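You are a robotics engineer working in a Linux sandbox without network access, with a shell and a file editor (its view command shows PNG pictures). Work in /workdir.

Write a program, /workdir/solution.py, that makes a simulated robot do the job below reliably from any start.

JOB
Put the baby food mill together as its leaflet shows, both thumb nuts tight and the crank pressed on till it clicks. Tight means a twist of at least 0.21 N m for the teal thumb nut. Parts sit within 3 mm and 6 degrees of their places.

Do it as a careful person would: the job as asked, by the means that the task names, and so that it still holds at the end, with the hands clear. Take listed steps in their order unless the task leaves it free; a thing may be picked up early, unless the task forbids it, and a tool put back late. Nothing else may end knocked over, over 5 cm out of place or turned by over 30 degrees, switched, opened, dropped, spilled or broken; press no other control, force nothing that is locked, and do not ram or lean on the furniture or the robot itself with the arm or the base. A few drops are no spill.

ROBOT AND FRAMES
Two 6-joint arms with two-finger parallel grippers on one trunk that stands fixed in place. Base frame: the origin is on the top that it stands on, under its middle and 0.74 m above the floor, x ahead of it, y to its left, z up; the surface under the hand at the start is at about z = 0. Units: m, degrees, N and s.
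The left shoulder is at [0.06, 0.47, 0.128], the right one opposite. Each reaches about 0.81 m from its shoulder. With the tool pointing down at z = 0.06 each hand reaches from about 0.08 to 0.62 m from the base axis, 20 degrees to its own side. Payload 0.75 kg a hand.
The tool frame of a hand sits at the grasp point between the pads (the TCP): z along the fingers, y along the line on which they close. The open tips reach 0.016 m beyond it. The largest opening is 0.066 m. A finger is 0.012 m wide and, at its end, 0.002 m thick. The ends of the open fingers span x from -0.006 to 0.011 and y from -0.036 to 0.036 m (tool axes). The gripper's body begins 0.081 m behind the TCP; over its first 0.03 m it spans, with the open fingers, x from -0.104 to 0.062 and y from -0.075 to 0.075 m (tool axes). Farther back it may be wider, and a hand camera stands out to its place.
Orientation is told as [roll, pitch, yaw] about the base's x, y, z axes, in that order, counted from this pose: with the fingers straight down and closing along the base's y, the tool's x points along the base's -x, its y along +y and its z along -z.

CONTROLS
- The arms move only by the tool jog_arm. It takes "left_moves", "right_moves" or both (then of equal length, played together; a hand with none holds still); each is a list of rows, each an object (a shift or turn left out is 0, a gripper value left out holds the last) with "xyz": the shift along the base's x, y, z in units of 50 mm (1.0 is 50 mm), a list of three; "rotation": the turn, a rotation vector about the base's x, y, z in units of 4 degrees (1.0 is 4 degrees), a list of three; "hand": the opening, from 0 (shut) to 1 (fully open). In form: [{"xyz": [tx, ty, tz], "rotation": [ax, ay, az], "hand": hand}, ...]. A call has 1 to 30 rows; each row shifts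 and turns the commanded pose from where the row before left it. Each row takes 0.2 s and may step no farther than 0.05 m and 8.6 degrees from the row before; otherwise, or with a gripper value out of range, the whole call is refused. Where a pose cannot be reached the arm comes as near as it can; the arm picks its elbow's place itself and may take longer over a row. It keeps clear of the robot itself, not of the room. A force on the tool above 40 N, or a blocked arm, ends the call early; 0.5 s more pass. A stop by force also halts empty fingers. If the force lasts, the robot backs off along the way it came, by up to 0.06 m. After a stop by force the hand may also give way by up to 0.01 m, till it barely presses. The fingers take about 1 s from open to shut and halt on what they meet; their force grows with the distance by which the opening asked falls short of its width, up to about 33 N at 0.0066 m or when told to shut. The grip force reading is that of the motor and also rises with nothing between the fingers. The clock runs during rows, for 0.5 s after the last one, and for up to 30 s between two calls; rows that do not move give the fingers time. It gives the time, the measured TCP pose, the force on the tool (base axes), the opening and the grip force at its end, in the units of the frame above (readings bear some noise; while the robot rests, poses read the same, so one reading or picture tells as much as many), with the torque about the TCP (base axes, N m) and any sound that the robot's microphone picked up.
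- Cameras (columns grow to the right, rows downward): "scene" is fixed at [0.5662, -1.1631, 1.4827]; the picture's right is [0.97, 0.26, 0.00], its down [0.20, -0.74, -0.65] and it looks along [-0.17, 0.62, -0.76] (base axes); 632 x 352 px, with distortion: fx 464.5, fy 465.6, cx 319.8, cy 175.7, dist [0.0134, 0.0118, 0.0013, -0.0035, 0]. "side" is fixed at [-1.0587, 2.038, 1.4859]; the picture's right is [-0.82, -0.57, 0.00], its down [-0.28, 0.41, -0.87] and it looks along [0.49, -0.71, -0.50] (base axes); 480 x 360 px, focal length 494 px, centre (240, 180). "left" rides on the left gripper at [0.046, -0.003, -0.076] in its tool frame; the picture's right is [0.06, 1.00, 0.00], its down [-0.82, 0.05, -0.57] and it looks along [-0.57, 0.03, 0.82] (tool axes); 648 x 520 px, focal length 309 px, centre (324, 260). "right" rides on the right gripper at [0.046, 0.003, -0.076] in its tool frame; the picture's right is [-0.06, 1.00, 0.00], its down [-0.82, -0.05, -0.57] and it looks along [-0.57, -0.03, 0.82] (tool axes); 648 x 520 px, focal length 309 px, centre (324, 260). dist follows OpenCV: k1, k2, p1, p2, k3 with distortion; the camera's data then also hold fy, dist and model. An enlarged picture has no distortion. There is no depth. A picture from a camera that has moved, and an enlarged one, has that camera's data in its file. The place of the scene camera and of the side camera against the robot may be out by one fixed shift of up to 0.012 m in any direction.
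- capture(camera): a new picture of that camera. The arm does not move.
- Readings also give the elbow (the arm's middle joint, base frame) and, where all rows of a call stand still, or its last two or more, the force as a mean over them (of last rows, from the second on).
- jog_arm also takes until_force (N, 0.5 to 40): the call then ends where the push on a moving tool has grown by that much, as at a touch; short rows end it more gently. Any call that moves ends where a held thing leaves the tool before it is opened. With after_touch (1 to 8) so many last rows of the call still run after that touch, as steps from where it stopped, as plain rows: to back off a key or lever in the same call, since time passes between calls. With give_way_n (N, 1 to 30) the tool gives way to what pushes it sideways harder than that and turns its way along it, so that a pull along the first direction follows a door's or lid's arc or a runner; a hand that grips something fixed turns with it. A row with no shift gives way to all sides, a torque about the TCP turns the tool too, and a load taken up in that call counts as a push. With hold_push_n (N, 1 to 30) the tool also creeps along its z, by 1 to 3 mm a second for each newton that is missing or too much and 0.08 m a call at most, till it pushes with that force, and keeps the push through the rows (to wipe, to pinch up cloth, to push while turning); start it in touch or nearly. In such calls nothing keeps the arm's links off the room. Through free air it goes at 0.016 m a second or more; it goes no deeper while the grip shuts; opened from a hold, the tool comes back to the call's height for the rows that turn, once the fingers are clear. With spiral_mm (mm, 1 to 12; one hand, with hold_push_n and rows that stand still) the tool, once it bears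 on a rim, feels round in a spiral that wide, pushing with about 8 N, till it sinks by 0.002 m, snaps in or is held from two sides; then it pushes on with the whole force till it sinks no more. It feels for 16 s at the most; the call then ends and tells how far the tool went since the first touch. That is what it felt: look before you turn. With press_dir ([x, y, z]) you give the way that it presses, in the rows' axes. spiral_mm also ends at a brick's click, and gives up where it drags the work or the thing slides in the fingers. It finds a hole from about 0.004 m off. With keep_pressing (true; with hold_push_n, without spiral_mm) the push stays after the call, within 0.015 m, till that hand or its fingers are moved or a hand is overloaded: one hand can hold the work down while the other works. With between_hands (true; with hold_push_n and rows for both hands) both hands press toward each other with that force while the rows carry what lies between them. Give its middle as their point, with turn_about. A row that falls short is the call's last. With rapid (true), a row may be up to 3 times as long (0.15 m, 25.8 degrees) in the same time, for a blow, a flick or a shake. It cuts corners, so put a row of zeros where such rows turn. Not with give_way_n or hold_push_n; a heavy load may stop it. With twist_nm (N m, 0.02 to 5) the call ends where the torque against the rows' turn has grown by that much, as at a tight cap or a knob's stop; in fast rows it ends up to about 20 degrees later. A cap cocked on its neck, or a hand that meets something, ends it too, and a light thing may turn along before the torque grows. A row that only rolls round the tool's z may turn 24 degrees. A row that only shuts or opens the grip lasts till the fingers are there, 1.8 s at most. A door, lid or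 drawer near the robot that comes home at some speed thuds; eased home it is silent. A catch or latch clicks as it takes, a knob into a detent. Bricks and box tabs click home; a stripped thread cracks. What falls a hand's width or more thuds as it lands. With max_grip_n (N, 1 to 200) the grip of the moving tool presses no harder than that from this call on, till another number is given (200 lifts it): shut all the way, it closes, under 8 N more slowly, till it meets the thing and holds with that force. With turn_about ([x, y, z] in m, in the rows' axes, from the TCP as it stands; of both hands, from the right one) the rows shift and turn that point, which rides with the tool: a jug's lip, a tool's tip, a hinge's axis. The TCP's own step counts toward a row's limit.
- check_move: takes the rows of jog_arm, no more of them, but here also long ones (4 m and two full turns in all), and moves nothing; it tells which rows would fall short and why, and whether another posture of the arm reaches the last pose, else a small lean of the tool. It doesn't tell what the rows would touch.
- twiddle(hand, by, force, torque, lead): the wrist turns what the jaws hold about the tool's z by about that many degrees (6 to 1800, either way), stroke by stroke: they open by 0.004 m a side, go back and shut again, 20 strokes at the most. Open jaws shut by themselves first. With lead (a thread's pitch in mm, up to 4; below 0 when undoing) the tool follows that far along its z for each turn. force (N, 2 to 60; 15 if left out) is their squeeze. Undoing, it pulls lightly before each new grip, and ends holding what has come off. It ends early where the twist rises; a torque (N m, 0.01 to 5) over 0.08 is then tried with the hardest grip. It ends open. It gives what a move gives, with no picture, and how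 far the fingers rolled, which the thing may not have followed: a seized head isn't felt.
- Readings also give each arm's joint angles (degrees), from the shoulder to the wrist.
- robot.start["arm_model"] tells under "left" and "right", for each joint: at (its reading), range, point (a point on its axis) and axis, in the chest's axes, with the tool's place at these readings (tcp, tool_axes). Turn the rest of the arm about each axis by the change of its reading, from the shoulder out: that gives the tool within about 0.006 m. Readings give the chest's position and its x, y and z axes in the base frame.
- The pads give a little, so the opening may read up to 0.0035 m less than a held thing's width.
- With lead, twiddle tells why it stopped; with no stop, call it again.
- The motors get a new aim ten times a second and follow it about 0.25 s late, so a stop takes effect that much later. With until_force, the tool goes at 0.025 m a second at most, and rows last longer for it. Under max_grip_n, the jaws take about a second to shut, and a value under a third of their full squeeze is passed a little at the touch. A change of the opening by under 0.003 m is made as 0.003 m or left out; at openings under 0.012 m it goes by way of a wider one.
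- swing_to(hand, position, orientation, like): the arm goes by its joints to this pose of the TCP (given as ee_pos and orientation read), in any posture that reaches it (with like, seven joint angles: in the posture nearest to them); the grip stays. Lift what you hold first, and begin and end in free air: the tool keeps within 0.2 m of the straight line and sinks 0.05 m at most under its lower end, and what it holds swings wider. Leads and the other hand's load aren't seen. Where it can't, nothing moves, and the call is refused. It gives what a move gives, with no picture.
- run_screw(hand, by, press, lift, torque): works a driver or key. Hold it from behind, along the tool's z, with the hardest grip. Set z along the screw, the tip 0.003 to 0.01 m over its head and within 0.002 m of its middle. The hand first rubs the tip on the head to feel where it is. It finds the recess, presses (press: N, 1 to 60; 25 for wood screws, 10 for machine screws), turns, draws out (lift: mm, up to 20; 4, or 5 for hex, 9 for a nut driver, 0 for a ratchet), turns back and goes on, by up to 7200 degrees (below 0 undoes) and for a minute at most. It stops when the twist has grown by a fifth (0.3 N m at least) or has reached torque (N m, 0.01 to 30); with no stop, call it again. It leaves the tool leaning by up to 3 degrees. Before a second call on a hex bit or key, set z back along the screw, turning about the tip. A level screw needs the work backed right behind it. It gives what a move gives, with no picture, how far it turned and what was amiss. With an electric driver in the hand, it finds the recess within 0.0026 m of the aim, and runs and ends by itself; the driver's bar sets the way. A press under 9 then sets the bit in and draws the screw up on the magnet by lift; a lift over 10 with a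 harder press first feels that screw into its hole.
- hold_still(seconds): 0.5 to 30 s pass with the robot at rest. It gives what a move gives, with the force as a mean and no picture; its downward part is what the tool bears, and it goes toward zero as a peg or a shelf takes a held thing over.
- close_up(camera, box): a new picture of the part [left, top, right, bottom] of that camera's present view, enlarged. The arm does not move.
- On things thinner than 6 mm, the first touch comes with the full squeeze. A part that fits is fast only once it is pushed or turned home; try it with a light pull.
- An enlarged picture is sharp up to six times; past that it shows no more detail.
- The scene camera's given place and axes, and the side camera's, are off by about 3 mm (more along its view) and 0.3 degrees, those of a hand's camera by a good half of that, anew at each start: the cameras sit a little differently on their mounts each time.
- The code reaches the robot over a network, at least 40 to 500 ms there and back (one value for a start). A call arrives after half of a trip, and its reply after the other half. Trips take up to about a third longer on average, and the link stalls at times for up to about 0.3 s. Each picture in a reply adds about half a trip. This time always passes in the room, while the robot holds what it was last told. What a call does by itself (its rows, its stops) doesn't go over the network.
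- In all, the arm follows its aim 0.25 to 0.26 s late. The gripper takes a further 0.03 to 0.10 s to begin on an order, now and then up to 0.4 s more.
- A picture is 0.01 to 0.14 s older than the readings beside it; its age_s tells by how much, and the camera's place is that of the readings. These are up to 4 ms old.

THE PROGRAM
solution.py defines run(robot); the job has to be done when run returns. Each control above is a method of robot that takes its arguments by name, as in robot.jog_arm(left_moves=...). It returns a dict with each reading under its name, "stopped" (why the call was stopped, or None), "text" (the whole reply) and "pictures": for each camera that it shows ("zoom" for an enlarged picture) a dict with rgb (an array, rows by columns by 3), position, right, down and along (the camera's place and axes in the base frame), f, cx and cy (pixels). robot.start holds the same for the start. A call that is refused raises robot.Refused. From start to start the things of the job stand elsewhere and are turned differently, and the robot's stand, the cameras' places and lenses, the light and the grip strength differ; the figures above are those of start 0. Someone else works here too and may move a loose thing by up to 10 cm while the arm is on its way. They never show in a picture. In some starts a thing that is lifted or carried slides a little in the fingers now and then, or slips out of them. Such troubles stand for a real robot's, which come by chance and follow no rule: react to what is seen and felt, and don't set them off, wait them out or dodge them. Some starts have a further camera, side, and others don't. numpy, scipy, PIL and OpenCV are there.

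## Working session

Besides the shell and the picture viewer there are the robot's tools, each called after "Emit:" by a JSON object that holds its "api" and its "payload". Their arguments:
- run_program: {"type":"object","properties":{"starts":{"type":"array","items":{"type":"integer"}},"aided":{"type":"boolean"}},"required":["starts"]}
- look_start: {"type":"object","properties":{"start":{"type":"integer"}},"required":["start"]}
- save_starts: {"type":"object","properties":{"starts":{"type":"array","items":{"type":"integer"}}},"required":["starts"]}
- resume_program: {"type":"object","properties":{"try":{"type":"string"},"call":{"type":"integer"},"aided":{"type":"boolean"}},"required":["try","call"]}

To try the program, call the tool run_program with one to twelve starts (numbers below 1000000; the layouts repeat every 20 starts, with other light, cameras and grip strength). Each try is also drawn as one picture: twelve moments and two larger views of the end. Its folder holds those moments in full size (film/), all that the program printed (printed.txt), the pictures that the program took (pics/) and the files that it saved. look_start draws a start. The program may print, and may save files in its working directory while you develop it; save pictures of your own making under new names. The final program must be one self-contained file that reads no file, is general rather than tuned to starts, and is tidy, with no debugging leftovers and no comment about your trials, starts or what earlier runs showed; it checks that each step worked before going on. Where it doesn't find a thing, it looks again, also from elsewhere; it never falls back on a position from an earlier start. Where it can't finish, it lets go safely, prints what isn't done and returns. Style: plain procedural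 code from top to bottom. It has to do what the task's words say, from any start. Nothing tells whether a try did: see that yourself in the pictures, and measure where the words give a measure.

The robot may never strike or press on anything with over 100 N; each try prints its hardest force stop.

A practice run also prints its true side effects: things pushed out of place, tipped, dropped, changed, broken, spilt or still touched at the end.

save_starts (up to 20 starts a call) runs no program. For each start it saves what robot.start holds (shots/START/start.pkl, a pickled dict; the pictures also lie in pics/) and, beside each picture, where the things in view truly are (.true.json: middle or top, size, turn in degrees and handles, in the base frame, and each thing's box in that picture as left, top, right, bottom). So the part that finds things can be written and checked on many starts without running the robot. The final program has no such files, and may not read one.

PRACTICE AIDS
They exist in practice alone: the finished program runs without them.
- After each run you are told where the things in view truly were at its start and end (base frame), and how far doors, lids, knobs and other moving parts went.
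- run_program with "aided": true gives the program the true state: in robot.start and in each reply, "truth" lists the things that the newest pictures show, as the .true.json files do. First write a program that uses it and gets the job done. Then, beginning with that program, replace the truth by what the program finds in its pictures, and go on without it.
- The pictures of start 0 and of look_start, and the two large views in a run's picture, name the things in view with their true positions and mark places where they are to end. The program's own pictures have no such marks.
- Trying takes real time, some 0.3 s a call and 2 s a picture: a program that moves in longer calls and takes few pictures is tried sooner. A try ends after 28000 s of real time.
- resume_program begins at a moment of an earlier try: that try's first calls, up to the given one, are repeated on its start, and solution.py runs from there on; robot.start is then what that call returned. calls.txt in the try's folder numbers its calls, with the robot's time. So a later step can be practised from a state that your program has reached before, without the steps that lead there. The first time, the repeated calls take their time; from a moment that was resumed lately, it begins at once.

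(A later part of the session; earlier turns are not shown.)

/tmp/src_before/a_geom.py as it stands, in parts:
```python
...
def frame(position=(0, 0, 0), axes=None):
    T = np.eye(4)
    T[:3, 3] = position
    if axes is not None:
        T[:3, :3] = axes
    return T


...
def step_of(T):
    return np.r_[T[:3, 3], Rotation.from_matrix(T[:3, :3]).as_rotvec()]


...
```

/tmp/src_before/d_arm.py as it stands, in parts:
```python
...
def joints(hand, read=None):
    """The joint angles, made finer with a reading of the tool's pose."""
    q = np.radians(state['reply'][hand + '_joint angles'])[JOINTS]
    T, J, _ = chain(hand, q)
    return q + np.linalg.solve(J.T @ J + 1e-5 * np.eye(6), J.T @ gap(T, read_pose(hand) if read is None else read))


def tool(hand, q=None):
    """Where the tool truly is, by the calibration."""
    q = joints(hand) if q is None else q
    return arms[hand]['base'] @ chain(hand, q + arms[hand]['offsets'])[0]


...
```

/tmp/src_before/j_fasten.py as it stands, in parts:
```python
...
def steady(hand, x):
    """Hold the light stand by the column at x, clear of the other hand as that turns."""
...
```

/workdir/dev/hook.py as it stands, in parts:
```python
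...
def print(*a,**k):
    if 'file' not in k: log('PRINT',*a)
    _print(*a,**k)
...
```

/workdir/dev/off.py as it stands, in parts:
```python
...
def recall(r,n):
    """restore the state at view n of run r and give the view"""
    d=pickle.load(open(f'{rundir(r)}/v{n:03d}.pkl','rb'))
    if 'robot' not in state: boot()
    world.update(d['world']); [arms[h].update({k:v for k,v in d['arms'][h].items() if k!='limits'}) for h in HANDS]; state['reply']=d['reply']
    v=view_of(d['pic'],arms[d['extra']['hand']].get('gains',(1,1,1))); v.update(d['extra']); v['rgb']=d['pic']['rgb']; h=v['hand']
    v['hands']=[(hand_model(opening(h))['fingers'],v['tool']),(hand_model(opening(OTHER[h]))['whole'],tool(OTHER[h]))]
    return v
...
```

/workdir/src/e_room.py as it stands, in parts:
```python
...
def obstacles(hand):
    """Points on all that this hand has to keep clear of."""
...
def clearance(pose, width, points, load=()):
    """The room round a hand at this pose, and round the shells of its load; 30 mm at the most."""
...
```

```bash
cd /workdir; cat src/i_fit.py src/j_fasten.py src/k_job.py
```

```text
# ---------------------------------------------------------------- putting a part in its place

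# For each kind: the height of its seat, the part that it goes into or onto, and the heights over its seat at which it is
# first held, at which it meets that part, and at which it is checked on the way down.
FITS = dict(
    cup=(17.3, 'stand', 30, 6.5, ()),
    hopper=(72, 'stand', 100, 75, (70, 55, 40, 20)),
    sieve=(79, 'hopper', 60, 8, ()),
    paddle=(82, 'sieve', 55, 14, (9,)),
    sleeve=(103, 'paddle', 76, 55, (50, 38, 20)),
    bridge=(129, 'stand', 52, 29, (22, 14, 7)),
    nut=(149, 'stand', 20, 5, ()),
    crank=(146.5, 'bridge', 32, 12, (7,)))
# Where a part is tried, from its seat, as long as it does not go in.
PROBES = np.array([(0, 0, 0), (-0.8, -0.8, 0), (0.8, 0.8, 0), (-0.8, 0.8, 0), (0.8, -0.8, 0)]) * MM


def seat_of(kind, x):
    """Where a part belongs, given how the one under it truly sits."""
    height, under = FITS[kind][:2]
    mouth = (0, 0, 76 * MM if under == 'paddle' else 10 * MM)
    offset = next((apply(seat, mouth) for name, seat in world['fitted'] if name == under), np.zeros(3))
    return world['stand'] @ frame((offset[0] + x * MM, offset[1], height * MM))


def register(view, spread=(2, 2, 2, 0.3, 0.3, 0.3), search=5):
    """Correct the calibration of the view's hand, for its present posture, by how the mill shows in the view."""
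    move, share, _ = fit([view], bodies(mill()), view['hands'] + bodies(carried()), raised(world['stand'], 0.08), spread, search)
    if share > 0.35:
        arms[view['hand']]['base'] = inv(move) @ arms[view['hand']]['base']
        view.update(camera=inv(move) @ view['camera'], tool=inv(move) @ view['tool'])
        view['hands'][0] = (view['hands'][0][0], view['tool'])
    return view


def follow_stand(view):
    """Note where the stand is now, should it have been pushed."""
    move, share, _ = fit([view], bodies(mill()), view['hands'] + bodies(carried()), world['stand'], (10, 10, 1.5, 0.3, 0.3, 5), 10)
    step = step_of(inv(world['stand']) @ move @ world['stand'])
    if share > 0.45 and np.linalg.norm(step * (1, 1, 0, 0, 0, 0.2)) > 6 * MM:
        world['stand'] = world['stand'] @ motion(step * (1, 1, 0, 0, 0, 1))


def watch(hand, kind, goal):
    """Bring this hand's camera to where it best sees the other hand put a part in its place."""
    other, entry = OTHER[hand], FITS[kind][3] * MM
    marks = cloud(kind)[::len(cloud(kind)) // 50]
    poses = [raised(goal, height) for height in (0, entry)]
    tools = [pose @ inv(arms[other]['held']['grip']) for pose in poses]
    point, best = middle(kind, poses[1]), (-1, None)
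    ways = list(product((20, 32, 45, 58, 70), (0, 25, -25, 50, -50), (0,)))
    sweep_of_hand = np.vstack([apply(pose, hand_cloud()) for pose in tools])
    for q in list(vantages(hand, point, 0.23, ways, sweep_of_hand)) or vantages(hand, point, 0.31, ways, sweep_of_hand):
        view = dict(camera=tool(hand, q) @ lens(hand), f=1, centre=0)
        score = 0.5 * np.sin(np.radians(angle(view['camera'][:3, 3] - point, (tools[1] @ lens(other))[:3, 3] - point)))
        for pose, holder in zip(poses, tools):
            points = apply(pose, marks)
            depth = cast(view, [(hand_model(opening(other))['whole'], holder)] + bodies(mill()), pixels(view, points))[0]
            score += np.mean(depth > apply(inv(view['camera']), points)[:, 2])
        best = max(best, (score, q), key=lambda pair: pair[0])
    state['watching'] = best[1] is not None
    if state['watching']:
        travel(hand, best[1])
        view = look(hand, middle('stand', world['stand']), 0.24)
        follow_stand(view)
        register(view)


def both_views(hand, kind, pose):
    """Views of a part at the mill from the working hand and from the watching one."""
    views = [register(look(hand))]
    if state['watching']:
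        views.append(register(look(OTHER[hand], middle(kind, pose), max(0.11, extent(kind))), (0.5, 0.5, 0.5, 0.1, 0.1, 0.1), 2))
    return views


def alike(goal, pose):
    """The goal, turned about its axis to the bearing that the pose has."""
    R = goal[:3, :3].T @ pose[:3, :3]
    return goal @ turn('z', np.degrees(np.arctan2(R[1, 0] - R[0, 1], R[0, 0] + R[1, 1])))


def line_up(hand, kind, goal, height):
    """Hold the part just over its place, and right on its axis, as both cameras see it."""
    held = arms[hand]['held']
    for count in range(5):
        pose = see_load(hand, both_views(hand, kind, tool(hand) @ held['grip']))
        goal = goal if kind in ON_POSTS else alike(goal, pose)
        miss = gap(pose, raised(goal, height))
        if np.linalg.norm(miss * (1, 1, 0.3, 0.03, 0.03, 0.05)) < (1.2 + 0.3 * count) * MM:
            break
        glide(hand, raised(goal, max(height, pose[2, 3] - goal[2, 3] - 0.035)) @ inv(held['grip']), within=(0.7, 2))
    return goal


def lower(hand, kind, goal, heights):
    """Lower the part by stages. Tells whether it went all the way without meeting anything."""
    for height in heights:
        miss = glide(hand, raised(goal, height * MM) @ inv(arms[hand]['held']['grip']), 0.03, 0, (9, 4 if height > 0 else 2))
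        if miss[2] < -4.5 * MM:
            return False
    return True


def insert(hand, kind, x):
    """Put the held part in its place and let go."""
    _, _, first, entry, stages = FITS[kind]
    state['goal'] = seat_of(kind, x)
    spin = inv(world['stand']) @ carry_to(hand, spun(kind, seat_of(kind, x)), first * MM)
    see_load(hand, [look(hand)])
    watch(OTHER[hand], kind, world['stand'] @ spin)
    state['goal'] = world['stand'] @ spin
    for offset, following in zip(PROBES, np.roll(PROBES, -1, 0)):
        aim = line_up(hand, kind, frame(offset) @ state['goal'], (entry + 4.5) * MM)
        goal = state['goal'] = frame(-offset) @ aim
        if lower(hand, kind, aim, stages + (2, -1)):
            if see_load(hand, both_views(hand, kind, goal), strict=False)[2, 3] - goal[2, 3] < 4.5 * MM:
                return let_go(hand)
        glide(hand, raised(frame(following) @ goal, (entry + 5) * MM) @ inv(arms[hand]['held']['grip']), 0.04, 0)
    world['failed'].append(goal @ inv(arms[hand]['held']['grip']))
    raise Trouble(f'the {kind} does not go into its place')


def sits(pose, goal):
    return np.linalg.norm(gap(pose, goal)[:3] * (1, 1, 0.8)) < 3 * MM and angle(pose[:3, 2], goal[:3, 2]) < 5.5


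def sight_at_mill(views, kind, goal):
    """The pose in which a part best shows at the mill, in its place or stuck above it, with a score up to one."""
    others = views[0]['hands'][:1] + bodies(mill())
    best = (0, goal)
    for height in range(0, int(FITS[kind][3]) + 7, 7):
        guess = raised(goal, height * MM)
        move, share, _ = fit(views, bodies([(kind, guess)]), others, guess, (2, 2, 6, 3, 3, 5), 5)
        colour = max(overlap(view, kind, move @ guess, view['hands'] + bodies(mill())) for view in views)
        best = max(best, (share * min(1, 0.4 + colour) - 0.1 * (not sits(move @ guess, goal)), move @ guess), key=lambda pair: pair[0])
        if best[0] > 0.55:
            break
    return best


def look_at_mill(kind, goal, views):
    """How a part lies at the mill, by these views and by others while they leave doubt; None if it is not there."""
    best = sight_at_mill(views, kind, goal) if views else (0, goal)
    for hand, elevations in (('left', (58, 50)), ('right', (58, 50)), ('left', (72, 42))):
        if best[0] > 0.45 and sits(best[1], goal):
            break
        park(OTHER[hand])
        if face(hand, middle(kind, goal), 0.14 + 0.6 * extent(kind), elevations, (40, -40, 0)):
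            stand, view = world['stand'], look(hand)
            follow_stand(view)
            moved = world['stand'] @ inv(stand)
            goal = moved @ goal
            score, pose = sight_at_mill([register(view), close_look(hand, kind, goal)][1:], kind, goal)
            best = max((best[0] - 0.05, moved @ best[1]), (score, pose), key=lambda pair: pair[0])
    return (best[1], sits(best[1], goal)) if best[0] > 0.3 else (None, False)


# ---------------------------------------------------------------- the nuts and the crank

NUT_SEAT = 141 * MM
STROKE = 150


def steady(hand, x):
    """Hold the light stand by the column at x, clear of the other hand as that turns."""
    swept = [apply(tool(OTHER[hand]) @ turn('z', spin), hand_cloud()) for spin in range(0, 360, 45)]
    points = np.vstack([near(scenery(), world['stand'])] + swept)
    poses = [frame((x * MM, 0, height * MM)) @ turn('z', bearing) @ turn('y', tilt) @ DOWN @ frame((-PAD * MM, 0, (8 - TIP) * MM))
             for height in (50, 64) for bearing in ANY for tilt in (45, 55, -45, -55)]
    costs = [effort(hand, world['stand'] @ pose, 46, points, -0.06 * (world['stand'] @ pose)[:3, 2]) for pose in poses]
    if min(costs) == np.inf:
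        raise Trouble(f'the {hand} hand finds no hold on the stand')
    pose = world['stand'] @ poses[np.argmin(costs)]
    grip(hand, 46)
    travel(hand, posture(hand, pose @ frame((0, 0, -0.06))))
    for back in (0.025, 0):
        register(look(hand))
        glide(hand, pose @ frame((0, 0, -back)), within=(9, 9) if back else (0.9, 4))
    grip(hand, 0)


def wrist(hand):
    """The wrist's angle, clockwise as the hand looks."""
    return -SIDE[hand] * np.degrees(joints(hand)[5])


def roll(hand, degrees, rest=0, **options):
    """Turn the wrist alone, clockwise as the hand looks. Tells whether it went all the way."""
    count = int(abs(degrees) / 23) + 1
    axis = -SIDE[hand] * chain(hand, arms[hand]['command'])[1][3:, 5]
    reply = call('jog_arm', **{hand + '_moves': [{'rotation': (axis * degrees / count / 4).tolist()}] * count + [{'xyz': [0, 0, 0]}] * rest}, **options)
    last = joints(hand)[5] if reply['stopped'] else arms[hand]['command'][5] - SIDE[hand] * np.radians(degrees)
    arms[hand]['command'] = np.r_[arms[hand]['command'][:5], last]
    return not reply['stopped']


def nut_height(hand, x):
    """How far above the bridge the nut on this post is seen to be."""
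    view = register(look(hand), (3, 3, 1.5, 0.3, 0.3, 1), 7)
    pose = world['stand'] @ frame((x * MM, 0, world['fitted'][-1][1][2, 3]))
    others = view['hands'] + bodies(mill()[:-1])
    move, share, _ = fit([view], bodies([('nut', pose)]), others, pose, (0.5, 0.5, 4, 0.5, 0.5, 0.1), 4)
    if share * overlap(view, 'nut', move @ pose, others) < 0.4:
        raise Trouble('the nut is not on its post')
    world['fitted'][-1] = ('nut', frame((x * MM, 0, (move @ pose)[2, 3])))
    return (move @ pose)[2, 3] - NUT_SEAT


def take_nut(hand, x, height, start, force):
    """Shut the fingers round the nut on this post, with the wrist turned to an angle. Gives the wrist's own friction."""
    roll(hand, start - 6 - wrist(hand))
    over = world['stand'] @ frame((x * MM, 0, NUT_SEAT + height + (7 + TIP) * MM)) @ DOWN
    for _ in range(3):
        if np.abs(glide(hand, alike(over, tool(hand)), within=(1.2, 2.5))[:3]).max() < 4 * MM:
            roll(hand, 6, 2)
            friction = max(twist(hand), 0)
            grip(hand, 0, force)
            if abs(opening(hand) - 28) < 4:
                return friction
            grip(hand, 40)
    raise Trouble('the fingers do not get round the nut')


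def twist(hand):
    return state['reply'][hand + '_wrist_torque'][2]


def tighten(hand, x, height):
    """Turn the nut on with a hard grip, by small steps. Tells whether it took well more than the twist that is asked."""
    friction, most = take_nut(hand, x, height, -40, 200), 0
    for _ in range(30):
        roll(hand, 2.5, 3)
        most = max(most, twist(hand) - friction)
        if most > 0.4:
            break
    grip(hand, 40)
    return most > 0.3


def screw_down(hand, x):
    """Run the nut down its thread in strokes with a light grip, then tighten it."""
    for _ in range(18):
        height = nut_height(hand, x)
        take_nut(hand, x, height, -STROKE, 11)
        free = roll(hand, 2 * STROKE, twist_nm=0.12)
        grip(hand, 40)
        if not free:
            wake(hand)
        if height < (0.3 if free else 2.5) * MM and tighten(hand, x, height):
            world['fitted'][-1] = ('nut', frame((x * MM, 0, NUT_SEAT)))
            return
    raise Trouble('the nut does not come tight')


def fasten(hand, x):
    """Screw on the nut that this hand has put on the post at x, while the other hand holds the stand."""
    over = world['stand'] @ frame((x * MM, 0, NUT_SEAT + 0.05)) @ DOWN
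    if np.linalg.norm(gap(tool(hand), over)[:3]) > 0.03:
        park(OTHER[hand])
        grip(hand, 40)
        travel(hand, posture(hand, alike(over, pointing((0, 0, 0), -60 * SIDE[hand]))))
    steady(OTHER[hand], -x)
    screw_down(hand, x)
    let_go(OTHER[hand], 46, 0.05)
    glide(hand, raised(tool(hand), 0.02))


def clicked():
    return 'snap' in state['heard'] or 'click' in state['heard']


def press_home():
    """Press on the crank's hub with shut fingers until it clicks."""
    top, points = frame(apply(world['fitted'][-1][1], (0, 0, 23 * MM))), scenery()
    ways = [(hand, top @ turn('z', bearing) @ DOWN @ frame((-PAD * MM, 0, -TIP * MM))) for hand in HANDS for bearing in ANY]
    hand, touch = min(ways, key=lambda way: effort(way[0], raised(world['stand'] @ way[1], 0.01), 0, points, 0.03 * UP))
    park(OTHER[hand])
    grip(hand, 0)
    travel(hand, posture(hand, raised(world['stand'] @ touch, 0.035)))
    view = look(hand)
    follow_stand(view)
    register(view)
    glide(hand, raised(world['stand'] @ touch, 4 * MM), within=(1, 2))
    for force in (12, 22, 30):
        if force < 30 or not clicked():
            call('jog_arm', **{hand + '_moves': [{'xyz': [0, 0, 0]}] * 12}, hold_push_n=force)
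    if not clicked():
        call('jog_arm', **{hand + '_moves': [{'xyz': [0, 0, -0.04]}] * 25}, until_force=40)
    wake(hand)
    if not clicked():
        raise Trouble('the crank does not click')


# ---------------------------------------------------------------- the job

STEPS = [('cup', 0), ('hopper', 0), ('sieve', 0), ('paddle', 0), ('sleeve', 0), ('bridge', 0), ('nut', POST), ('nut', -POST), ('crank', 0)]


def fetch(kind, x, askew):
    """Take a part so that it can be put in its place, by way of the table if need be. Gives the hand that holds it.

    askew is its pose if it is already at the mill but does not sit right."""
    for _ in range(4):
        thing = find(kind, seat_of(kind, x)[:3, 3]) if askew is None else dict(kind=kind, pose=askew, score=0.6)
        askew = None
        plan, stops = plan_for(thing, spun(kind, seat_of(kind, x)), FITS[kind][2] * MM)
        if plan:
            pick(thing, plan)
            if not stops:
                return plan['hand']
            set_down(plan['hand'], stops)
    raise Trouble(f'no hand finds a way to take the {kind}')


def recover():
    """Get the hands empty and clear after a step has failed."""
    for hand, way in product(HANDS, (put_aside, put_back, put_here)):
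        try:
            if holds(hand):
                wake(hand)
                way(hand)
            elif arms[hand]['held'] or state['reply'][hand + '_grasp_force'] > 4:
                world['last'] = tool(hand)[:3, 3]
                let_go(hand, 46)
                wake(hand)
        except Trouble as trouble:
            print(f'While clearing the hands: {trouble}.')


def persist(step, *arguments):
    """Carry out a step, and try it again where it fails."""
    for _ in range(3):
        try:
            return step(*arguments)
        except Trouble as trouble:
            print(f'Trying again: {trouble}.')
            recover()
    return step(*arguments)


def put_on(kind, x):
    """Bring a part to its place and see that it sits there. Gives the hand that did it."""
    askew, hand = None, None
    for world['setbacks'] in range(9):
        state['goal'], views = None, []
        try:
            hand = fetch(kind, x, askew)
            insert(hand, kind, x)
            views = both_views(hand, kind, state['goal'])
        except Trouble as trouble:
            print(f'Trying again: {trouble}.')
            at_mill = hand and state['goal'] is not None and not holds(hand)
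            recover()
            if not at_mill:
                askew = None
                continue
        askew, seated = persist(look_at_mill, kind, state['goal'], views)
        if seated:
            seat = inv(world['stand']) @ askew
            world['fitted'].append((kind, frame(seat[:3, 3] * UP) if kind in ON_POSTS else seat))
            return hand
        print(f'The {kind} does not sit in its place.')
    raise Trouble(f'the {kind} could not be put in its place')


def prepare():
    """Calibrate both arms on the stand, and see what lies about."""
    world['wanted'] = [kind for kind in KINDS if kind != 'stand']
    for hand in HANDS:
        wake(hand)
    sightings = []
    persist(park, 'right')
    for hand in HANDS[::-1]:
        persist(park, OTHER[hand])
        sightings = persist(calibrate, hand, sightings)
    for hand in HANDS:
        persist(park, OTHER[hand])
        find_tray(hand, persist(survey, hand))


def assemble(steps):
    """Work through the steps, and strike each off once it is done."""
    while steps:
        kind, x = steps[0]
        world['wanted'] = list(dict(steps))
        state['heard'] = ''
        hand = put_on(kind, x)
        if kind == 'nut':
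            persist(fasten, hand, x)
        if kind == 'crank':
            persist(press_home)
        steps.pop(0)


def run(robot):
    steps = list(STEPS)
    set_up(robot)
    try:
        prepare()
        assemble(steps)
        print('The mill is put together.')
    except (Trouble, robot.Refused) as trouble:
        print(f"Giving up: {trouble}. Not done: {', '.join(kind for kind, _ in steps)}.")
        recover()
    for hand in HANDS:
        try:
            park(hand)
        except Trouble as trouble:
            print(f'The {hand} hand is not parked: {trouble}.')
```

View /workdir/runs/052_start81/m.png

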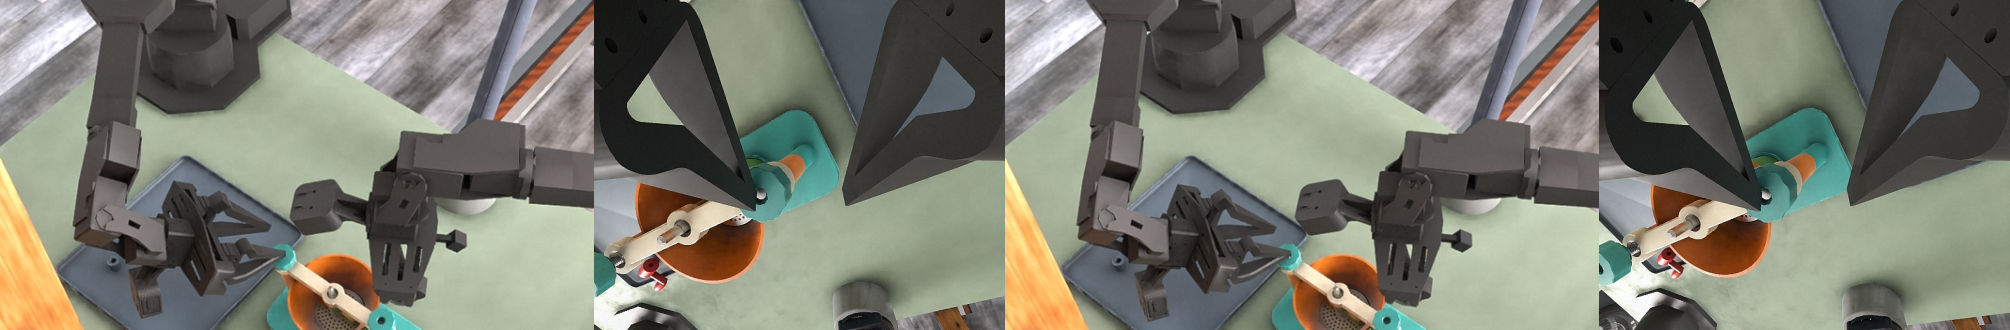

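```bash
cd /workdir; cat dev/hook.py; cat dev/r4.py; cat dev/off.py | head -60; ls runs/051_start81 | head -20; sed -n 420,436p runs/051_start81/calls.txt | cut -c1-260
```

```text
# development wrapper: loads the sources and records views
import pickle,glob,os,time
for _f in sorted(glob.glob('/workdir/src/*.py')): exec(compile(open(_f).read(),_f,'exec'))
np.set_printoptions(precision=2,suppress=True,linewidth=170)
def deg(s): return np.r_[s[:3]*1000,np.degrees(s[3:])]
LOG=[]; _n=[0,0]
def log(*a):
    with open('log.txt','a') as f: print(f"[c{_n[1]} v{_n[0]} t{time.process_time():.0f}]",*a,file=f)
_call=call
def call(control,**k):
    r=_call(control,**k); _n[1]+=1
    if control in('capture','close_up'): state['pic']=list(r['pictures'].values())[0]
    else:
        extra=[l for l in r['text'].split('\n') if l and not l.startswith(('left_','right_','clock','chest','head pan')) and 'allow a turn' not in l]
        if extra: log(control,*extra)
    return r
_look=look
def look(hand,*a,**k):
    v=_look(hand,*a,**k); _n[0]+=1; v['n']=_n[0]; v['rgb']=state['pic']['rgb']
    pickle.dump(dict(pic=state['pic'],extra={k:v[k] for k in('hand','q','tool','camera','n')},world=world,arms=arms,reply={k:x for k,x in state['reply'].items() if k!='pictures'}),open(f'v{_n[0]:03d}.pkl','wb'))
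    return v
def _wrap(name,show):
    f=globals()[name]
    def g(*a,**k):
        try: r=f(*a,**k)
        except Trouble as e:
            if not getattr(e,'seen',0): log('!!',name,e); e.seen=1
            raise
        try: s=show(r,*a,**k)
        except Exception as e: s=('SHOWFAIL',repr(e))
        if s is not None: log(name,*s)
        return r
    globals()[name]=g
def _rel(p): return deg(step_of(inv(world['stand'])@p)).round(1)
_glide=glide
_wrap('glide',lambda r,h,*a,**k:(h[0],deg(r).round(1),'F',np.round(state['reply'][h+'_wrist_force'])))
_wrap('grip',lambda r,h,w,*a:(h[0],w,'->',state['reply'][h+'_grip_width']*1000,state['reply'][h+'_grasp_force']))
_wrap('inspect',lambda r,t:(t['kind'],r,round(t['score'],2),(middle(t['kind'],t['pose'])*1000).round(),'up',t['pose'][2,:3]))
_wrap('sharpen',lambda r,h,t:(round(state['share'],2),(middle(t['kind'],t['pose'])*1000).round(1),t['pose'][2,:3]))
_wrap('plan_for',lambda r,t,*a,**k:(t['kind'],'DETOUR' if r[1] else 'direct',r[0] and (r[0]['hand'],round(float(r[0]['cost']),1),'w',r[0]['width'],r[0]['spread'],'tilt',round(angle(r[0]['grasp'][:3,2],-UP)),(apply(r[0]['grasp'],(PAD*MM,0,TIP*MM))*1000).round(1).tolist())))
_fit=fit
def fit(*a,**k):
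    r=_fit(*a,**k); state['share']=float(r[1]); state['move']=r[0]; return r
_see=see_load
def see_load(h,v,**k):
    g=arms[h]['held']['grip']; pads=frame((PAD*MM,0,(TIP-4)*MM)); r=_see(h,v,**k)
    log('load',round(state['share'],2),'slid',deg(step_of(inv(pads)@arms[h]['held']['grip']@inv(g)@pads)).round(1),'at',_rel(r)); return r
_wrap('see_load',lambda *a,**k:None)
_wrap('register',lambda r,v,*a:None if state['share']>0.5 and np.abs(apply(state['move'],world['stand'][:3,3])-world['stand'][:3,3]).max()<0.0008 else (v['hand'][0],round(state['share'],2),deg(step_of(inv(raised(world['stand'],0.08))@state['move']@raised(world['stand'],0.08))).round(1)))
for _k in('travel','pick','insert','find','carry_to','watch'): _wrap(_k,lambda *a,**k:None)
_drive=drive
def drive(h,path,learn=0.3):
    q0=joints(h); tr=arms[h]['trim'].copy(); r=_drive(h,path,learn)
    with open('drive.txt','a') as f: print(int(h=='right'),learn,*q0,*path[max(-4,-len(path))],*path[-1],*joints(h),*tr,file=f)
    return r
def mark(name):
    """a checkpoint for resume_program"""
    log('MARK',name); pickle.dump(dict(world=world,arms=arms,n=_n[1],name=name),open(f'mark_{name}.pkl','wb'))
def restore(robot,run,name):
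    d=pickle.load(open(glob.glob(f'/workdir/runs/{run}*')[0]+f'/mark_{name}.pkl','rb')); world.update(d['world']); arms.update(d['arms']); state.update(robot=robot,reply=robot.start,watching=True,heard=''); _n[1]=d['n']
_wrap('nut_height',lambda r,*a:(round(r*1000,1),round(state['share'],2)))
_wrap('roll',lambda r,h,d,*a,**k:None if d<0 or d==6 else (round(d,1),r,np.degrees(joints(h)[5]).round(1),state['reply'][h+'_wrist_torque'][2],_rel(tool(h))[:3],state['reply'][h+'_grip_width']))
def restore_view(robot,run,n,calls):
    d=pickle.load(open(glob.glob(f'/workdir/runs/{run}*')[0]+f'/v{n:03d}.pkl','rb')); world.update(d['world']); arms.update(d['arms']); state.update(robot=robot,reply=robot.start,watching=True,heard=''); _n[1]=calls
_wrap('sight_at_mill',lambda r,v,k,g:(k,len(v),round(r[0],2),'share',round(state['share'],2),_rel(r[1]),sits(r[1],g)))
_put=put_on
def put_on(kind,x):
    mark(kind+('2' if x<0 else '')); return _put(kind,x)
_wrap('tighten',lambda r,h,*a:(r,twist(h)))
_print=print
def print(*a,**k):
    if 'file' not in k: log('PRINT',*a)
    _print(*a,**k)
def resume(robot,run,name):
    restore(robot,run,name); state['watching']=False
    names=[k+('2' if x<0 else '') for k,x in STEPS]
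    globals()['set_up']=lambda r:None; globals()['prepare']=lambda:None; del STEPS[:names.index(name)]
_run=run
def run(robot):
    import traceback
    try: _run(robot)
    except Exception as e:
        log('PRINT CRASH',repr(e),traceback.format_exc()); raise SystemExit('CRASH '+repr(e))
exec(open('/workdir/dev/off.py').read())
def recall_mark(r,name):
    if 'robot' not in state: boot()
    d=pickle.load(open(f'{rundir(r)}/mark_{name}.pkl','rb')); world.update(d['world']); [arms[h].update({k:v for k,v in d['arms'][h].items() if k!='limits'}) for h in HANDS]
def chain_plan(th,k,x):
    s=k[:3]; t0=time.time()
    for _ in range(4):
        goals=spun(k,seat_of(k,x)); p,stops=plan_for(th,goals,FITS[k][2]*MM)
        if not p: return s+' FAIL',None
        g=best_goal(p['hand'],inv(p['grasp']),p['width'],stops or goals,0.03 if stops else FITS[k][2]*MM,scenery(th),{})[1]
        s+=f" {p['hand'][0]}{p['cost']:.1f} t{angle(p['grasp'][:3,2],-UP):.0f}"+(f" w{p['width']}" if k=='crank' else '')
        if not stops: return (s+f' {time.time()-t0:.0f}s' if p['cost']>4 or '>' in s else ''),g
        s+=f" >{(middle(k,g)[:2]*1000).round().astype(int).tolist()}a{angle(g[:3,2],UP):.0f}"; th['pose']=g
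    return s+' LOOP',None
def plan_all(r,only=None):
    recall_mark(r,'seen'); out=[]
    for t in world['loose']:
        if t['kind'] not in('crank','paddle') and t['score']>0.58: c=middle(t['kind'],t['pose']); t['pose']=frame(c*(1,1,0)+UP*floor(c[None])[0])@turn('z',np.degrees(np.arctan2(t['pose'][1,0],t['pose'][0,0])))
    for k,x in STEPS:
        ths=[t for t in world['loose'] if t['kind']==k]
        th=min(ths,key=lambda thing: np.linalg.norm(thing['pose'][:3, 3] - seat_of(k,x)[:3,3]) + max(0, 0.75 - thing['score']) * 3); g=None
        if only is None or k in only: s,g=chain_plan(th,k,x); out+=[s]*bool(s)
        world['fitted'].append((k,inv(world['stand'])@(g if g is not None else seat_of(k,x)))); world['loose']=[t for t in world['loose'] if t is not th]
    print(r,' | '.join(out),flush=True)
if __name__=='__main__':
    for r in sys.argv[2:]: plan_all(r,None if sys.argv[1]=='all' else sys.argv[1].split(','))
# offline: all sources, with a fake robot that only has a start
import sys,pickle,glob,os,time
for _f in sorted(glob.glob('/workdir/src/*.py')): exec(compile(open(_f).read(),_f,'exec'))
exec(open('/workdir/dev/dv.py').read().split('\n',2)[2])
class Fake:
    def __init__(s,i): s.start=pickle.load(open(f'/workdir/shots/{i}/start.pkl','rb'))
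def boot(i=0): set_up(Fake(i))
def rundir(r):
    r=str(r); a,_,b=r.partition('.'); return glob.glob(f'/workdir/runs/{int(a):03d}_'+(f'start{b}' if b else '*'))[0]
def recall(r,n):
    """restore the state at view n of run r and give the view"""
    d=pickle.load(open(f'{rundir(r)}/v{n:03d}.pkl','rb'))
    if 'robot' not in state: boot()
    world.update(d['world']); [arms[h].update({k:v for k,v in d['arms'][h].items() if k!='limits'}) for h in HANDS]; state['reply']=d['reply']
    v=view_of(d['pic'],arms[d['extra']['hand']].get('gains',(1,1,1))); v.update(d['extra']); v['rgb']=d['pic']['rgb']; h=v['hand']
    v['hands']=[(hand_model(opening(h))['fingers'],v['tool']),(hand_model(opening(OTHER[h]))['whole'],tool(OTHER[h]))]
    return v
def crop(v,bs,S=400,others=None,margin=20):
    im=draw(v,bs,v['hands'] if others is None else others,3); f=np.vstack([pixels(v,apply(p,m['points'])) for m,p in bs]); f=(v['size']-1-f)*3
    lo=np.maximum(f.min(0)-margin,0).astype(int); hi=(f.max(0)+margin).astype(int); im=im[lo[1]:hi[1],lo[0]:hi[0]]; k=S/max(im.shape[:2]); return cv2.resize(im,None,fx=k,fy=k,interpolation=cv2.INTER_AREA)
def shape_fit(make,par,free,groups,poses,others=lambda v:v['hands'],spread=(20,20,20,5,5,5),iters=3,search=2):
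    """joint refinement of shape parameters with a free pose per group of views"""
    par=dict(par)
    for it in range(iters):
        mesh=make(par); H=np.zeros((len(free),)*2); g=np.zeros(len(free)); sh=[]
        D=[(make({**par,k:par[k]+0.02})['points']-mesh['points'])/0.02 for k in free]
        for i,G in enumerate(groups):
            M,s,_=fit(G,[(mesh,poses[i])],others(G[0]),poses[i],spread,search); poses[i]=T=M@poses[i]; sh.append(s); Hh=0; gg=0
            for v in G:
                L=outline(v,[(mesh,T)],others(v),1500)
                if len(L['points'])<8: continue
                loc=apply(inv(v['camera']),L['points']); sc=loc[:,2]/v['f']
                off,w=edge_candidates(v,L,int(np.clip(search*MM/np.median(sc),3,40))); off=off*sc[:,None]
                sg=np.maximum(search*MM*0.5*0.7**it,sc)[:,None]; like=w*np.exp(-.5*(off/sg)**2); b=like/(like.sum(1,keepdims=True)+.04)*w/(sc[:,None]+1e-4)**2
                pull=np.c_[L['across'],-np.sum(L['across']*loc[:,:2],1)/loc[:,2]]@v['camera'][:3,:3].T@T[:3,:3]
                P=apply(inv(T),L['points']); A,B=mesh['points'][mesh['edges'].T]
                t=np.clip(np.einsum('ijk,jk->ij',P[:,None]-A,B-A)/np.sum((B-A)**2,1),0,1)
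                e=np.linalg.norm(A+t[...,None]*(B-A)-P[:,None],axis=2).argmin(1); t=t[np.arange(len(P)),e][:,None]
                Js=np.array([np.sum(pull*(d[mesh['edges'][e,0]]*(1-t)+d[mesh['edges'][e,1]]*t),1) for d in D]).T
                J=np.c_[pull,np.cross(P,pull),Js]; Hh=Hh+J.T@(J*b.sum(1)[:,None]); gg=gg+J.T@np.sum(b*off,1)
            Hh[:6,:6]+=np.diag(1/np.r_[np.array(spread[:3])*MM,np.radians(spread[3:])]**2)
            K=np.linalg.solve(Hh[:6,:6],Hh[:6,6:]); H+=Hh[6:,6:]-Hh[6:,:6]@K; g+=gg[6:]-K.T@gg[:6]
        d=np.linalg.solve(H+np.eye(len(free))*4,g)
        for k,x in zip(free,d): par[k]=round(float(par[k]+x),2)
    print(par,'\n shares',np.array(sh))
    return par
calls.txt
drive.txt
film
film.png
log.txt
mark_bridge.pkl
mark_cup.pkl
mark_hopper.pkl
mark_nut.pkl
mark_nut2.pkl
mark_paddle.pkl
mark_sieve.pkl
mark_sleeve.pkl
pics
printed.txt
solution.py
v001.pkl
v002.pkl
v003.pkl
v004.pkl
420 664.9 s jog_arm
421 665.1 s capture
422 665.5 s close_up
423 667.0 s jog_arm
424 668.6 s jog_arm
425 668.8 s capture
426 669.2 s close_up
427 670.9 s jog_arm
428 678.3 s jog_arm
429 680.5 s jog_arm
430 681.6 s jog_arm
431 683.1 s jog_arm
432 684.2 s jog_arm
433 685.6 s jog_arm
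434 686.7 s jog_arm
435 688.2 s jog_arm
436 691.9 s jog_arm
```

```bash
cd /workdir; cat src/a_geom.py src/b_parts.py
```

```text
from functools import lru_cache
from itertools import product
from math import acos, atan2, cos, hypot, sin

import cv2
import numpy as np
from scipy.optimize import least_squares
from scipy.spatial import ConvexHull
from scipy.spatial.transform import Rotation

MM = 0.001
UP = np.array([0.0, 0.0, 1.0])


# ---------------------------------------------------------------- rigid motions

def frame(position=(0, 0, 0), axes=None):
    T = np.eye(4)
    T[:3, 3] = position
    if axes is not None:
        T[:3, :3] = axes
    return T


def turn(axis, degrees):
    vector = np.eye(3)['xyz'.index(axis)] if isinstance(axis, str) else unit(axis)
    return frame(axes=cv2.Rodrigues(vector * np.radians(degrees))[0])


def unit(vector):
    vector = np.asarray(vector, float)
    return vector / np.maximum(np.linalg.norm(vector, axis=-1, keepdims=True), 1e-12)


def inv(T):
    return frame(-T[:3, :3].T @ T[:3, 3], T[:3, :3].T)


def apply(T, points):
    return np.asarray(points, float) @ T[:3, :3].T + T[:3, 3]


def motion(step):
    """The transform of a small step: a shift and a rotation vector."""
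    return frame(step[:3], cv2.Rodrigues(np.array(step[3:], float))[0])


def step_of(T):
    return np.r_[T[:3, 3], Rotation.from_matrix(T[:3, :3]).as_rotvec()]


def gap(A, B):
    """Shift and rotation vector, in base axes, that lead from pose A to pose B."""
    return np.r_[B[:3, 3] - A[:3, 3], Rotation.from_matrix(B[:3, :3] @ A[:3, :3].T).as_rotvec()]


def nudged(T, step):
    return frame(T[:3, 3] + step[:3], motion(step)[:3, :3] @ T[:3, :3])


def raised(T, height):
    return frame((0, 0, height)) @ T


def angle(a, b):
    return np.degrees(np.arccos(np.clip(unit(a) @ unit(b), -1, 1)))


# ---------------------------------------------------------------- meshes, drawn in millimetres

COLOURS = ['other', 'teal', 'green', 'orange', 'yellow', 'red', 'cream', 'steel', 'tray', 'finger']


def lathe(colour, profile, x=0.0, sides=32):
    """A solid of revolution; its (radius, height) profile climbs the outer wall."""
    around = np.arange(sides) * 2 * np.pi / sides
    ring = np.c_[np.cos(around), np.sin(around)] * (1 + np.pi ** 2 / (3 * sides ** 2))
    points = np.vstack([np.c_[ring * r + (x, 0), np.full(sides, z)] for r, z in profile])
    faces = []
    for i in range(len(profile)):
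        j = (i + 1) % len(profile)
        for k in range(sides):
            m = (k + 1) % sides
            if profile[i][0] > 0:
                faces.append((i * sides + k, i * sides + m, j * sides + m))
            if profile[j][0] > 0:
                faces.append((i * sides + k, j * sides + m, j * sides + k))
    return points, np.array(faces), colour


def hull(colour, points):
    """The convex solid round the points."""
    points = np.array(points, float)
    shell = ConvexHull(points)
    faces = shell.simplices.copy()
    a, b, c = points[faces.T]
    inward = np.sum(np.cross(b - a, c - a) * shell.equations[:, :3], 1) < 0
    faces[inward] = faces[inward, ::-1]
    return points, faces, colour


def box(colour, xs, ys, zs, T=np.eye(4)):
    return hull(colour, apply(T, [(x, y, z) for x in xs for y in ys for z in zs]))


def slab(colour, half_x, half_y, corner, zs):
    """A plate with rounded corners."""
    arc = np.radians(np.linspace(0, 90, 7))
    return hull(colour, [(sx * (half_x - corner + corner * np.cos(a)), sy * (half_y - corner + corner * np.sin(a)), z)
                         for a in arc for sx in (-1, 1) for sy in (-1, 1) for z in zs])


def solid(*pieces):
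    """One mesh of several pieces, with its edges and the two faces at each."""
    points, faces, colours, edges, sides = [], [], [], [], []
    for P, F, colour in pieces:
        _, first, same = np.unique(np.round(P, 4) + 0.0, axis=0, return_index=True, return_inverse=True)
        F = first[same.ravel()][F] + len(points)
        met = {}
        for k, face in enumerate(F, len(faces)):
            for a, b in zip(face, np.roll(face, 1)):
                if (b, a) in met:
                    edges.append((a, b))
                    sides.append((k, met[b, a]))
                met[a, b] = k
        points += list(P * MM)
        faces += list(F)
        colours += [COLOURS.index(colour)] * len(F)
    points, faces, edges, sides = map(np.array, (points, faces, edges, sides))
    a, b, c = points[faces.T]
    normals = unit(np.cross(b - a, c - a))
    bend = np.sum(normals[sides[:, 0]] * normals[sides[:, 1]], 1)
    keep = bend < 0.9999
    return dict(points=points, faces=faces, colours=np.array(colours), normals=normals,
                edges=edges[keep], sides=sides[keep], crease=bend[keep] < 0.85)


def cloud_of(mesh, spacing=3 * MM):
    """Points all over the surface of a mesh."""
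    points = []
    for a, b, c in mesh['points'][mesh['faces']]:
        count = int(max(np.linalg.norm(b - a), np.linalg.norm(c - a)) / spacing) + 1
        u, v = np.mgrid[:count + 1, :count + 1].reshape(2, -1, 1) / count
        points.append((a + u * (b - a) + v * (c - a))[(u + v)[:, 0] < 1.001])
    points = np.vstack(points)
    return points[np.unique(np.round(points / spacing), axis=0, return_index=True)[1]]


def shell_of(points, margin):
    """The corners and planes of the convex hull, with the room to be left round it."""
    shell = ConvexHull(points)
    return points[shell.vertices], np.unique(np.round(shell.equations, 5), axis=0), margin


# ---------------------------------------------------------------- the mill and the hand

POST = 72
PAD = 3
TIP = 16
DOWN = frame(axes=np.diag([-1.0, 1.0, -1.0]))


def tube(colour, outer, bore, chamfer, bottom, top, x=0.0, sides=24):
    return lathe(colour, [(bore + chamfer, bottom), (outer, bottom), (outer, top), (bore + chamfer, top),
                          (bore, top - chamfer), (bore, bottom + chamfer)], x, sides)


MESHES = dict(
    stand=solid(slab('teal', 99.7, 54.8, 25, (4.5, 17.3)),
                lathe('teal', [(32.7, 17.5), (32.7, 23.8), (28.3, 23.8), (28.3, 17.5)], sides=40),
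                *[lathe('teal', [(0, 17.3), (12.8, 17.3), (10, 79), (0, 79)], x, 20) for x in (-POST, POST)],
                *[lathe('steel', [(0, 79), (4.9, 79), (4.9, 139.5), (3.85, 140.5), (3.85, 152.5), (3, 154), (0, 154)], x, 16)
                  for x in (-POST, POST)]),
    cup=solid(lathe('green', [(0, 0), (27, 0), (27, 48), (24.5, 48), (24.5, 3), (0, 3)], sides=40)),
    hopper=solid(lathe('orange', [(21.5, 0), (33.8, 0), (33.8, 9.3), (53.7, 56.1), (51.2, 57), (31.9, 12), (31.9, 6.6), (21.5, 6.6)], sides=48),
                 *[tube('orange', 10.4, 5.45, 2.2, 5, 57, x) for x in (-POST, POST)],
                 *[box('orange', (50 * s, 63 * s), (-3, 3), (34.5, 54.5)) for s in (-1, 1)]),
    sieve=solid(lathe('steel', [(0, 0), (31, 0), (31, 3), (0, 3)], sides=40),
                lathe('cream', [(0, 3), (7, 3), (7, 17), (4.5, 17), (3.4, 15.8), (3.4, 4), (0, 4)], sides=24)),
    paddle=solid(lathe('steel', [(0, 0), (2.2, 0), (3, 1), (3, 14), (4, 21), (4, 64), (3, 64.5), (3, 76), (0, 76)], sides=16),
                 lathe('yellow', [(0, 14), (9, 14), (9, 21), (0, 21)], sides=24),
                 *[box('yellow', (9, 28), (-1, 1), (-9, 9), turn('z', a) @ frame((0, 0, 10.6)) @ turn('x', 30)) for a in (0, 180)]),
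    sleeve=solid(lathe('green', [(5.6, 0), (8.5, 0), (9, 0.5), (9, 24.5), (8.5, 25), (5.6, 25), (4.4, 23.8), (4.4, 1.2)], sides=24)),
    bridge=solid(box('cream', (-62, -10), (-8, 8), (0, 12)), box('cream', (10, 62), (-8, 8), (0, 12)),
                 tube('cream', 13, 4.4, 2.3, 0, 12), *[tube('cream', 13, 5.5, 2.3, 0, 12, x) for x in (-POST, POST)]),
    nut=solid(lathe('teal', [(4.2, 0), (9, 0), (9, 4), (14.5, 4), (14.5, 15.6), (4.9, 16), (4.2, 15.3)], sides=24)),
    crank=solid(lathe('red', [(0, 15), (3.3, 15), (3.3, 1.5), (4.6, 0), (12.5, 0), (12.5, 23), (0, 23)], sides=28),
                box('red', (10, 39.8), (-4.6, 4.6), (16, 22)),
                lathe('red', [(0, 22), (6, 22), (8, 28), (8, 42), (5.9, 45), (0, 45)], 36, 20)))
TRAY_RIM = [box('tray', (-130, 130), (111 * s, 115 * s), (0, 10)) for s in (-1, 1)] + [
    box('tray', (126 * s, 130 * s), (-115, 115), (0, 10)) for s in (-1, 1)]
MESHES.update({'left tray': solid(*TRAY_RIM, box('tray', (-76, -54), (40, 46), (4, 20))),
               'right tray': solid(*TRAY_RIM, box('tray', (63, 77), (-62, -48), (4, 20)))})
TRAY_HALF = np.array([130, 115]) * MM
TRAY_FLOOR = 4 * MM

# For each kind: its colour, whether it is round, and the ways (in its own axes) that may point down as it lies about.
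KINDS = dict(
    stand=('teal', False, [(0, 0, -1)]),
    cup=('green', True, [(0, 0, -1), (1, 0, 0), (0, 0, 1)]),
    hopper=('orange', False, [(0, 0, -1), (0, 1, -0.4), (0, 0, 1)]),
    sieve=('steel', True, [(0, 0, -1), (14, 0, 24)]),
    paddle=('yellow', False, [(0, 0, -1), (0, 1, 0.12), (0, 1, -1.43), (1, 0.3, 0.4), (1, 0, -5)]),
    sleeve=('green', True, [(0, 0, -1), (1, 0, 0)]),
    bridge=('cream', False, [(0, 0, -1), (0, 1, 0)]),
    nut=('teal', True, [(0, 0, -1), (1, 0, 0)]),
    crank=('red', False, [(0, 0, -1), (0.12, 1, 0), (0.12, -1, 0), (-0.5, 0, 1), (0.6, 0, -1)]))
ON_POSTS = ('hopper', 'bridge')


@lru_cache(None)
def cloud(kind):
    return cloud_of(MESHES[kind])


def resting(kind, down):
    """The pose of a part that lies over the origin with this way of its own pointing down."""
    T = frame(axes=Rotation.align_vectors([-UP], [unit(down)])[0].as_matrix())
    points = apply(T, MESHES[kind]['points'])
    return frame(-np.r_[(points.min(0) + points.max(0))[:2] / 2, points[:, 2].min()]) @ T


def middle(kind, pose):
    points = MESHES[kind]['points']
    return apply(pose, (points.min(0) + points.max(0)) / 2)


def heart(kind, pose):
    """The middle of that much of a part as has its colour."""
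    mesh = MESHES[kind]
    points = mesh['points'][mesh['faces'][mesh['colours'] == COLOURS.index(KINDS[kind][0])].ravel()]
    return apply(pose, (points.min(0) + points.max(0)) / 2)


def extent(kind):
    return np.linalg.norm(np.ptp(MESHES[kind]['points'], axis=0))


@lru_cache(None)
def hand_model(width):
    """A hand that is open by this many whole millimetres, in its tool frame: its meshes and its convex shells."""
    blades, roots = [], []
    for side in (1, -1):
        tip, knee, bump, root = ([(x, side * (width / 2 + y), z) for x in xs for y in ys] for xs, ys, z in (
            ((-2, 8), (0, 1.6), TIP), ((-19.7, 17.7), (5, 23.9), -33), ((-25, 27), (6.3, 27), -46), ((-22, 20), (8, 28), -81)))
        blades.append(hull('finger', tip + knee))
        roots.append(hull('finger', knee + bump + root))
    body = [box('other', (-25, 25), (-75, 75), (-111, -81)), box('other', (-104, -20), (-23, 23), (-150, -94)),
            box('other', (-32, 32), (-35, 35), (-230, -111)), box('other', (20, 62), (-20, 20), (-111, -78))]
    shells = [shell_of(piece[0] * MM, margin * MM) for group, margin in ((blades, 0), (roots, 2), (body, 5)) for piece in group]
    return dict(blades=solid(*blades), fingers=solid(*blades, *roots), whole=solid(*blades, *roots, *body), shells=shells)


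@lru_cache(None)
def hand_cloud():
    return cloud_of(hand_model(66)['whole'], 12 * MM)
```

```bash
cd /workdir; grep -n "c42[5-9]\|c43[0-3]" runs/051_start81/log.txt | cut -c1-330; cat > dev/w1.py <<'E'
exec(open('/workdir/dev/off.py').read())
import re
n=int([re.search(r'v(\d+)',l).group(1) for l in open('runs/051_start81/log.txt') if l.startswith('[c427') or l.startswith('[c428')][0])
v=recall('51.81',n); print(n,v['hand'])
world['fitted'].append(('nut',frame((-POST*MM,0,149*MM))))
print([k for k,_ in world['fitted']], world['stand'][:3,3])
P=[]
def drive(h,path,learn=0.3):
    P.extend(path); return True
def grip(*a,**k): pass
class Stop(Exception): pass
def look(*a,**k): raise Stop
state['reply']['right_grip_width']=0.046
try: steady('right',POST)
except Stop: pass
pts=obstacles('right'); q0=joints('right')
print(np.degrees(q0).round(), tool('right')[:3,3]*1000, 'base',step_of(arms['right']['base']))
for q in P: T=tool('right',q); print(np.degrees(q).round(),(T[:3,3]*1000).round(),T[:3,2].round(2),round(clearance(T,46,pts)*1000,1))
E
timeout 200 python dev/w1.py
```

```text
274:[c426 v149 t70] sight_at_mill nut 2 0.98 share 0.98 [-72.3   0.  148.6   0.3   1.2 105.6] True
275:[c427 v149 t70] grip r 46 -> 45.900000000000006 0.0
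276:[c429 v149 t71] jog_arm stops so far: 1, the hardest at 45 N stopped in row 8 (right hand): the force on the tool passed its limit at 45 N (the readings are from after the stop); the commanded pose is now the measured one
277:[c429 v149 t71] !! travel the right hand was stopped on its way
278:[c429 v149 t71] PRINT Trying again: the right hand was stopped on its way.
279:[c430 v149 t71] jog_arm stops so far: 1, the hardest at 45 N
280:[c430 v149 t71] grip r 46 -> 44.900000000000006 0.1
281:[c431 v149 t71] jog_arm stops so far: 2, the hardest at 46 N stopped in row 4 (right hand): the force on the tool passed its limit at 46 N (the readings are from after the stop); the commanded pose is now the measured one
282:[c431 v149 t71] !! travel the right hand was stopped on its way
283:[c431 v149 t71] PRINT Trying again: the right hand was stopped on its way.
284:[c432 v149 t71] jog_arm stops so far: 2, the hardest at 46 N
285:[c432 v149 t71] grip r 46 -> 45.199999999999996 0.0
286:[c433 v149 t71] jog_arm stops so far: 3, the hardest at 46 N stopped in row 4 (right hand): the force on the tool passed its limit at 46 N (the readings are from after the stop); the commanded pose is now the measured one
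287:[c433 v149 t71] !! travel the right hand was stopped on its way
288:[c433 v149 t71] PRINT Trying again: the right hand was stopped on its way.
149 right
['cup', 'hopper', 'sieve', 'paddle', 'sleeve', 'bridge', 'nut', 'nut'] [0.29 0.02 0.  ]
[ 40.  24.  71.  55.  74. -86.] [351.81 -20.93 237.57] base [ 0.  0. -0.  0. -0.  0.]
[ 39.  23.  73.  55.  75. -87.] [353. -30. 238.] [-0.38  0.73 -0.56] 30.0
[ 37.  21.  76.  55.  76. -89.] [355. -47. 238.] [-0.38  0.73 -0.57] 30.0
[ 35.  19.  80.  55.  77. -91.] [356. -72. 238.] [-0.38  0.73 -0.57] 30.0
[ 32.  16.  84.  55.  78. -94.] [355. -96. 238.] [-0.38  0.73 -0.57] 30.0
[ 30.  14.  87.  55.  79. -96.] [ 353. -113.  238.] [-0.38  0.73 -0.56] 30.0
[ 30.  13.  88.  55.  80. -97.] [ 352. -121.  238.] [-0.38  0.73 -0.56] 30.0
[ 30.  13.  88.  55.  80. -94.] [ 351. -120.  237.] [-0.39  0.73 -0.56] 30.0
[ 30.  13.  88.  55.  80. -89.] [ 348. -119.  235.] [-0.4   0.72 -0.57] 30.0
[ 31.  14.  88.  55.  81. -83.] [ 345. -116.  233.] [-0.42  0.71 -0.57] 30.0
[ 31.  14.  87.  55.  81. -76.] [ 341. -114.  231.] [-0.43  0.7  -0.57] 30.0
[ 32.  15.  87.  54.  82. -69.] [ 337. -112.  229.] [-0.45  0.69 -0.57] 30.0
[ 32.  15.  87.  54.  82. -62.] [ 334. -110.  227.] [-0.46  0.68 -0.57] 30.0
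[ 33.  15.  87.  54.  83. -55.] [ 330. -108.  225.] [-0.48  0.67 -0.57] 30.0
[ 33.  16.  87.  54.  84. -48.] [ 327. -106.  223.] [-0.49  0.66 -0.57] 30.0
[ 34.  16.  86.  54.  84. -41.] [ 323. -104.  221.] [-0.51  0.64 -0.57] 30.0
[ 34.  17.  86.  53.  85. -34.] [ 319. -102.  220.] [-0.52  0.63 -0.57] 30.0
[ 35.  17.  86.  53.  85. -27.] [ 316. -101.  218.] [-0.53  0.62 -0.58] 30.0
[ 35.  17.  86.  53.  86. -20.] [312. -99. 216.] [-0.55  0.61 -0.58] 30.0
[ 36.  18.  85.  53.  86. -14.] [309. -97. 214.] [-0.56  0.59 -0.58] 30.0
[36. 18. 85. 53. 87. -7.] [305. -96. 212.] [-0.58  0.58 -0.58] 30.0
[37. 19. 85. 52. 87.  0.] [301. -94. 210.] [-0.59  0.57 -0.58] 30.0
[37. 19. 85. 52. 88.  7.] [298. -93. 208.] [-0.6   0.55 -0.58] 30.0
[38. 19. 84. 52. 88. 14.] [294. -91. 206.] [-0.61  0.54 -0.58] 30.0
[39. 20. 84. 52. 89. 21.] [290. -90. 204.] [-0.63  0.52 -0.58] 30.0
[39. 20. 84. 52. 89. 28.] [287. -88. 202.] [-0.64  0.51 -0.58] 30.0
[40. 21. 84. 52. 90. 35.] [283. -87. 200.] [-0.65  0.49 -0.58] 30.0
[40. 21. 83. 51. 90. 42.] [279. -86. 199.] [-0.66  0.48 -0.58] 30.0
[41. 21. 83. 51. 91. 48.] [276. -85. 197.] [-0.67  0.46 -0.58] 28.8
[41. 22. 83. 51. 92. 55.] [272. -84. 195.] [-0.68  0.45 -0.58] 28.0
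[42. 22. 83. 51. 92. 62.] [268. -83. 193.] [-0.7   0.43 -0.57] 28.3
[42. 22. 83. 51. 92. 67.] [266. -82. 192.] [-0.7   0.42 -0.57] 25.5
[42. 23. 82. 51. 93. 70.] [264. -81. 191.] [-0.71  0.42 -0.57] 23.8
[42. 24. 82. 50. 93. 69.] [271. -81. 184.] [-0.71  0.42 -0.57] 15.6
[41. 27. 80. 50. 93. 67.] [284. -79. 170.] [-0.71  0.42 -0.57] 2.3
[40. 31. 77. 49. 92. 65.] [301. -79. 148.] [-0.71  0.42 -0.57] -0.6
[38. 35. 75. 49. 92. 64.] [318. -79. 126.] [-0.71  0.42 -0.57] -0.3
[37. 38. 73. 48. 92. 62.] [329. -81. 110.] [-0.71  0.42 -0.57] -11.5
[37. 39. 72. 48. 92. 61.] [334. -81. 101.] [-0.71  0.42 -0.57] -16.9
```

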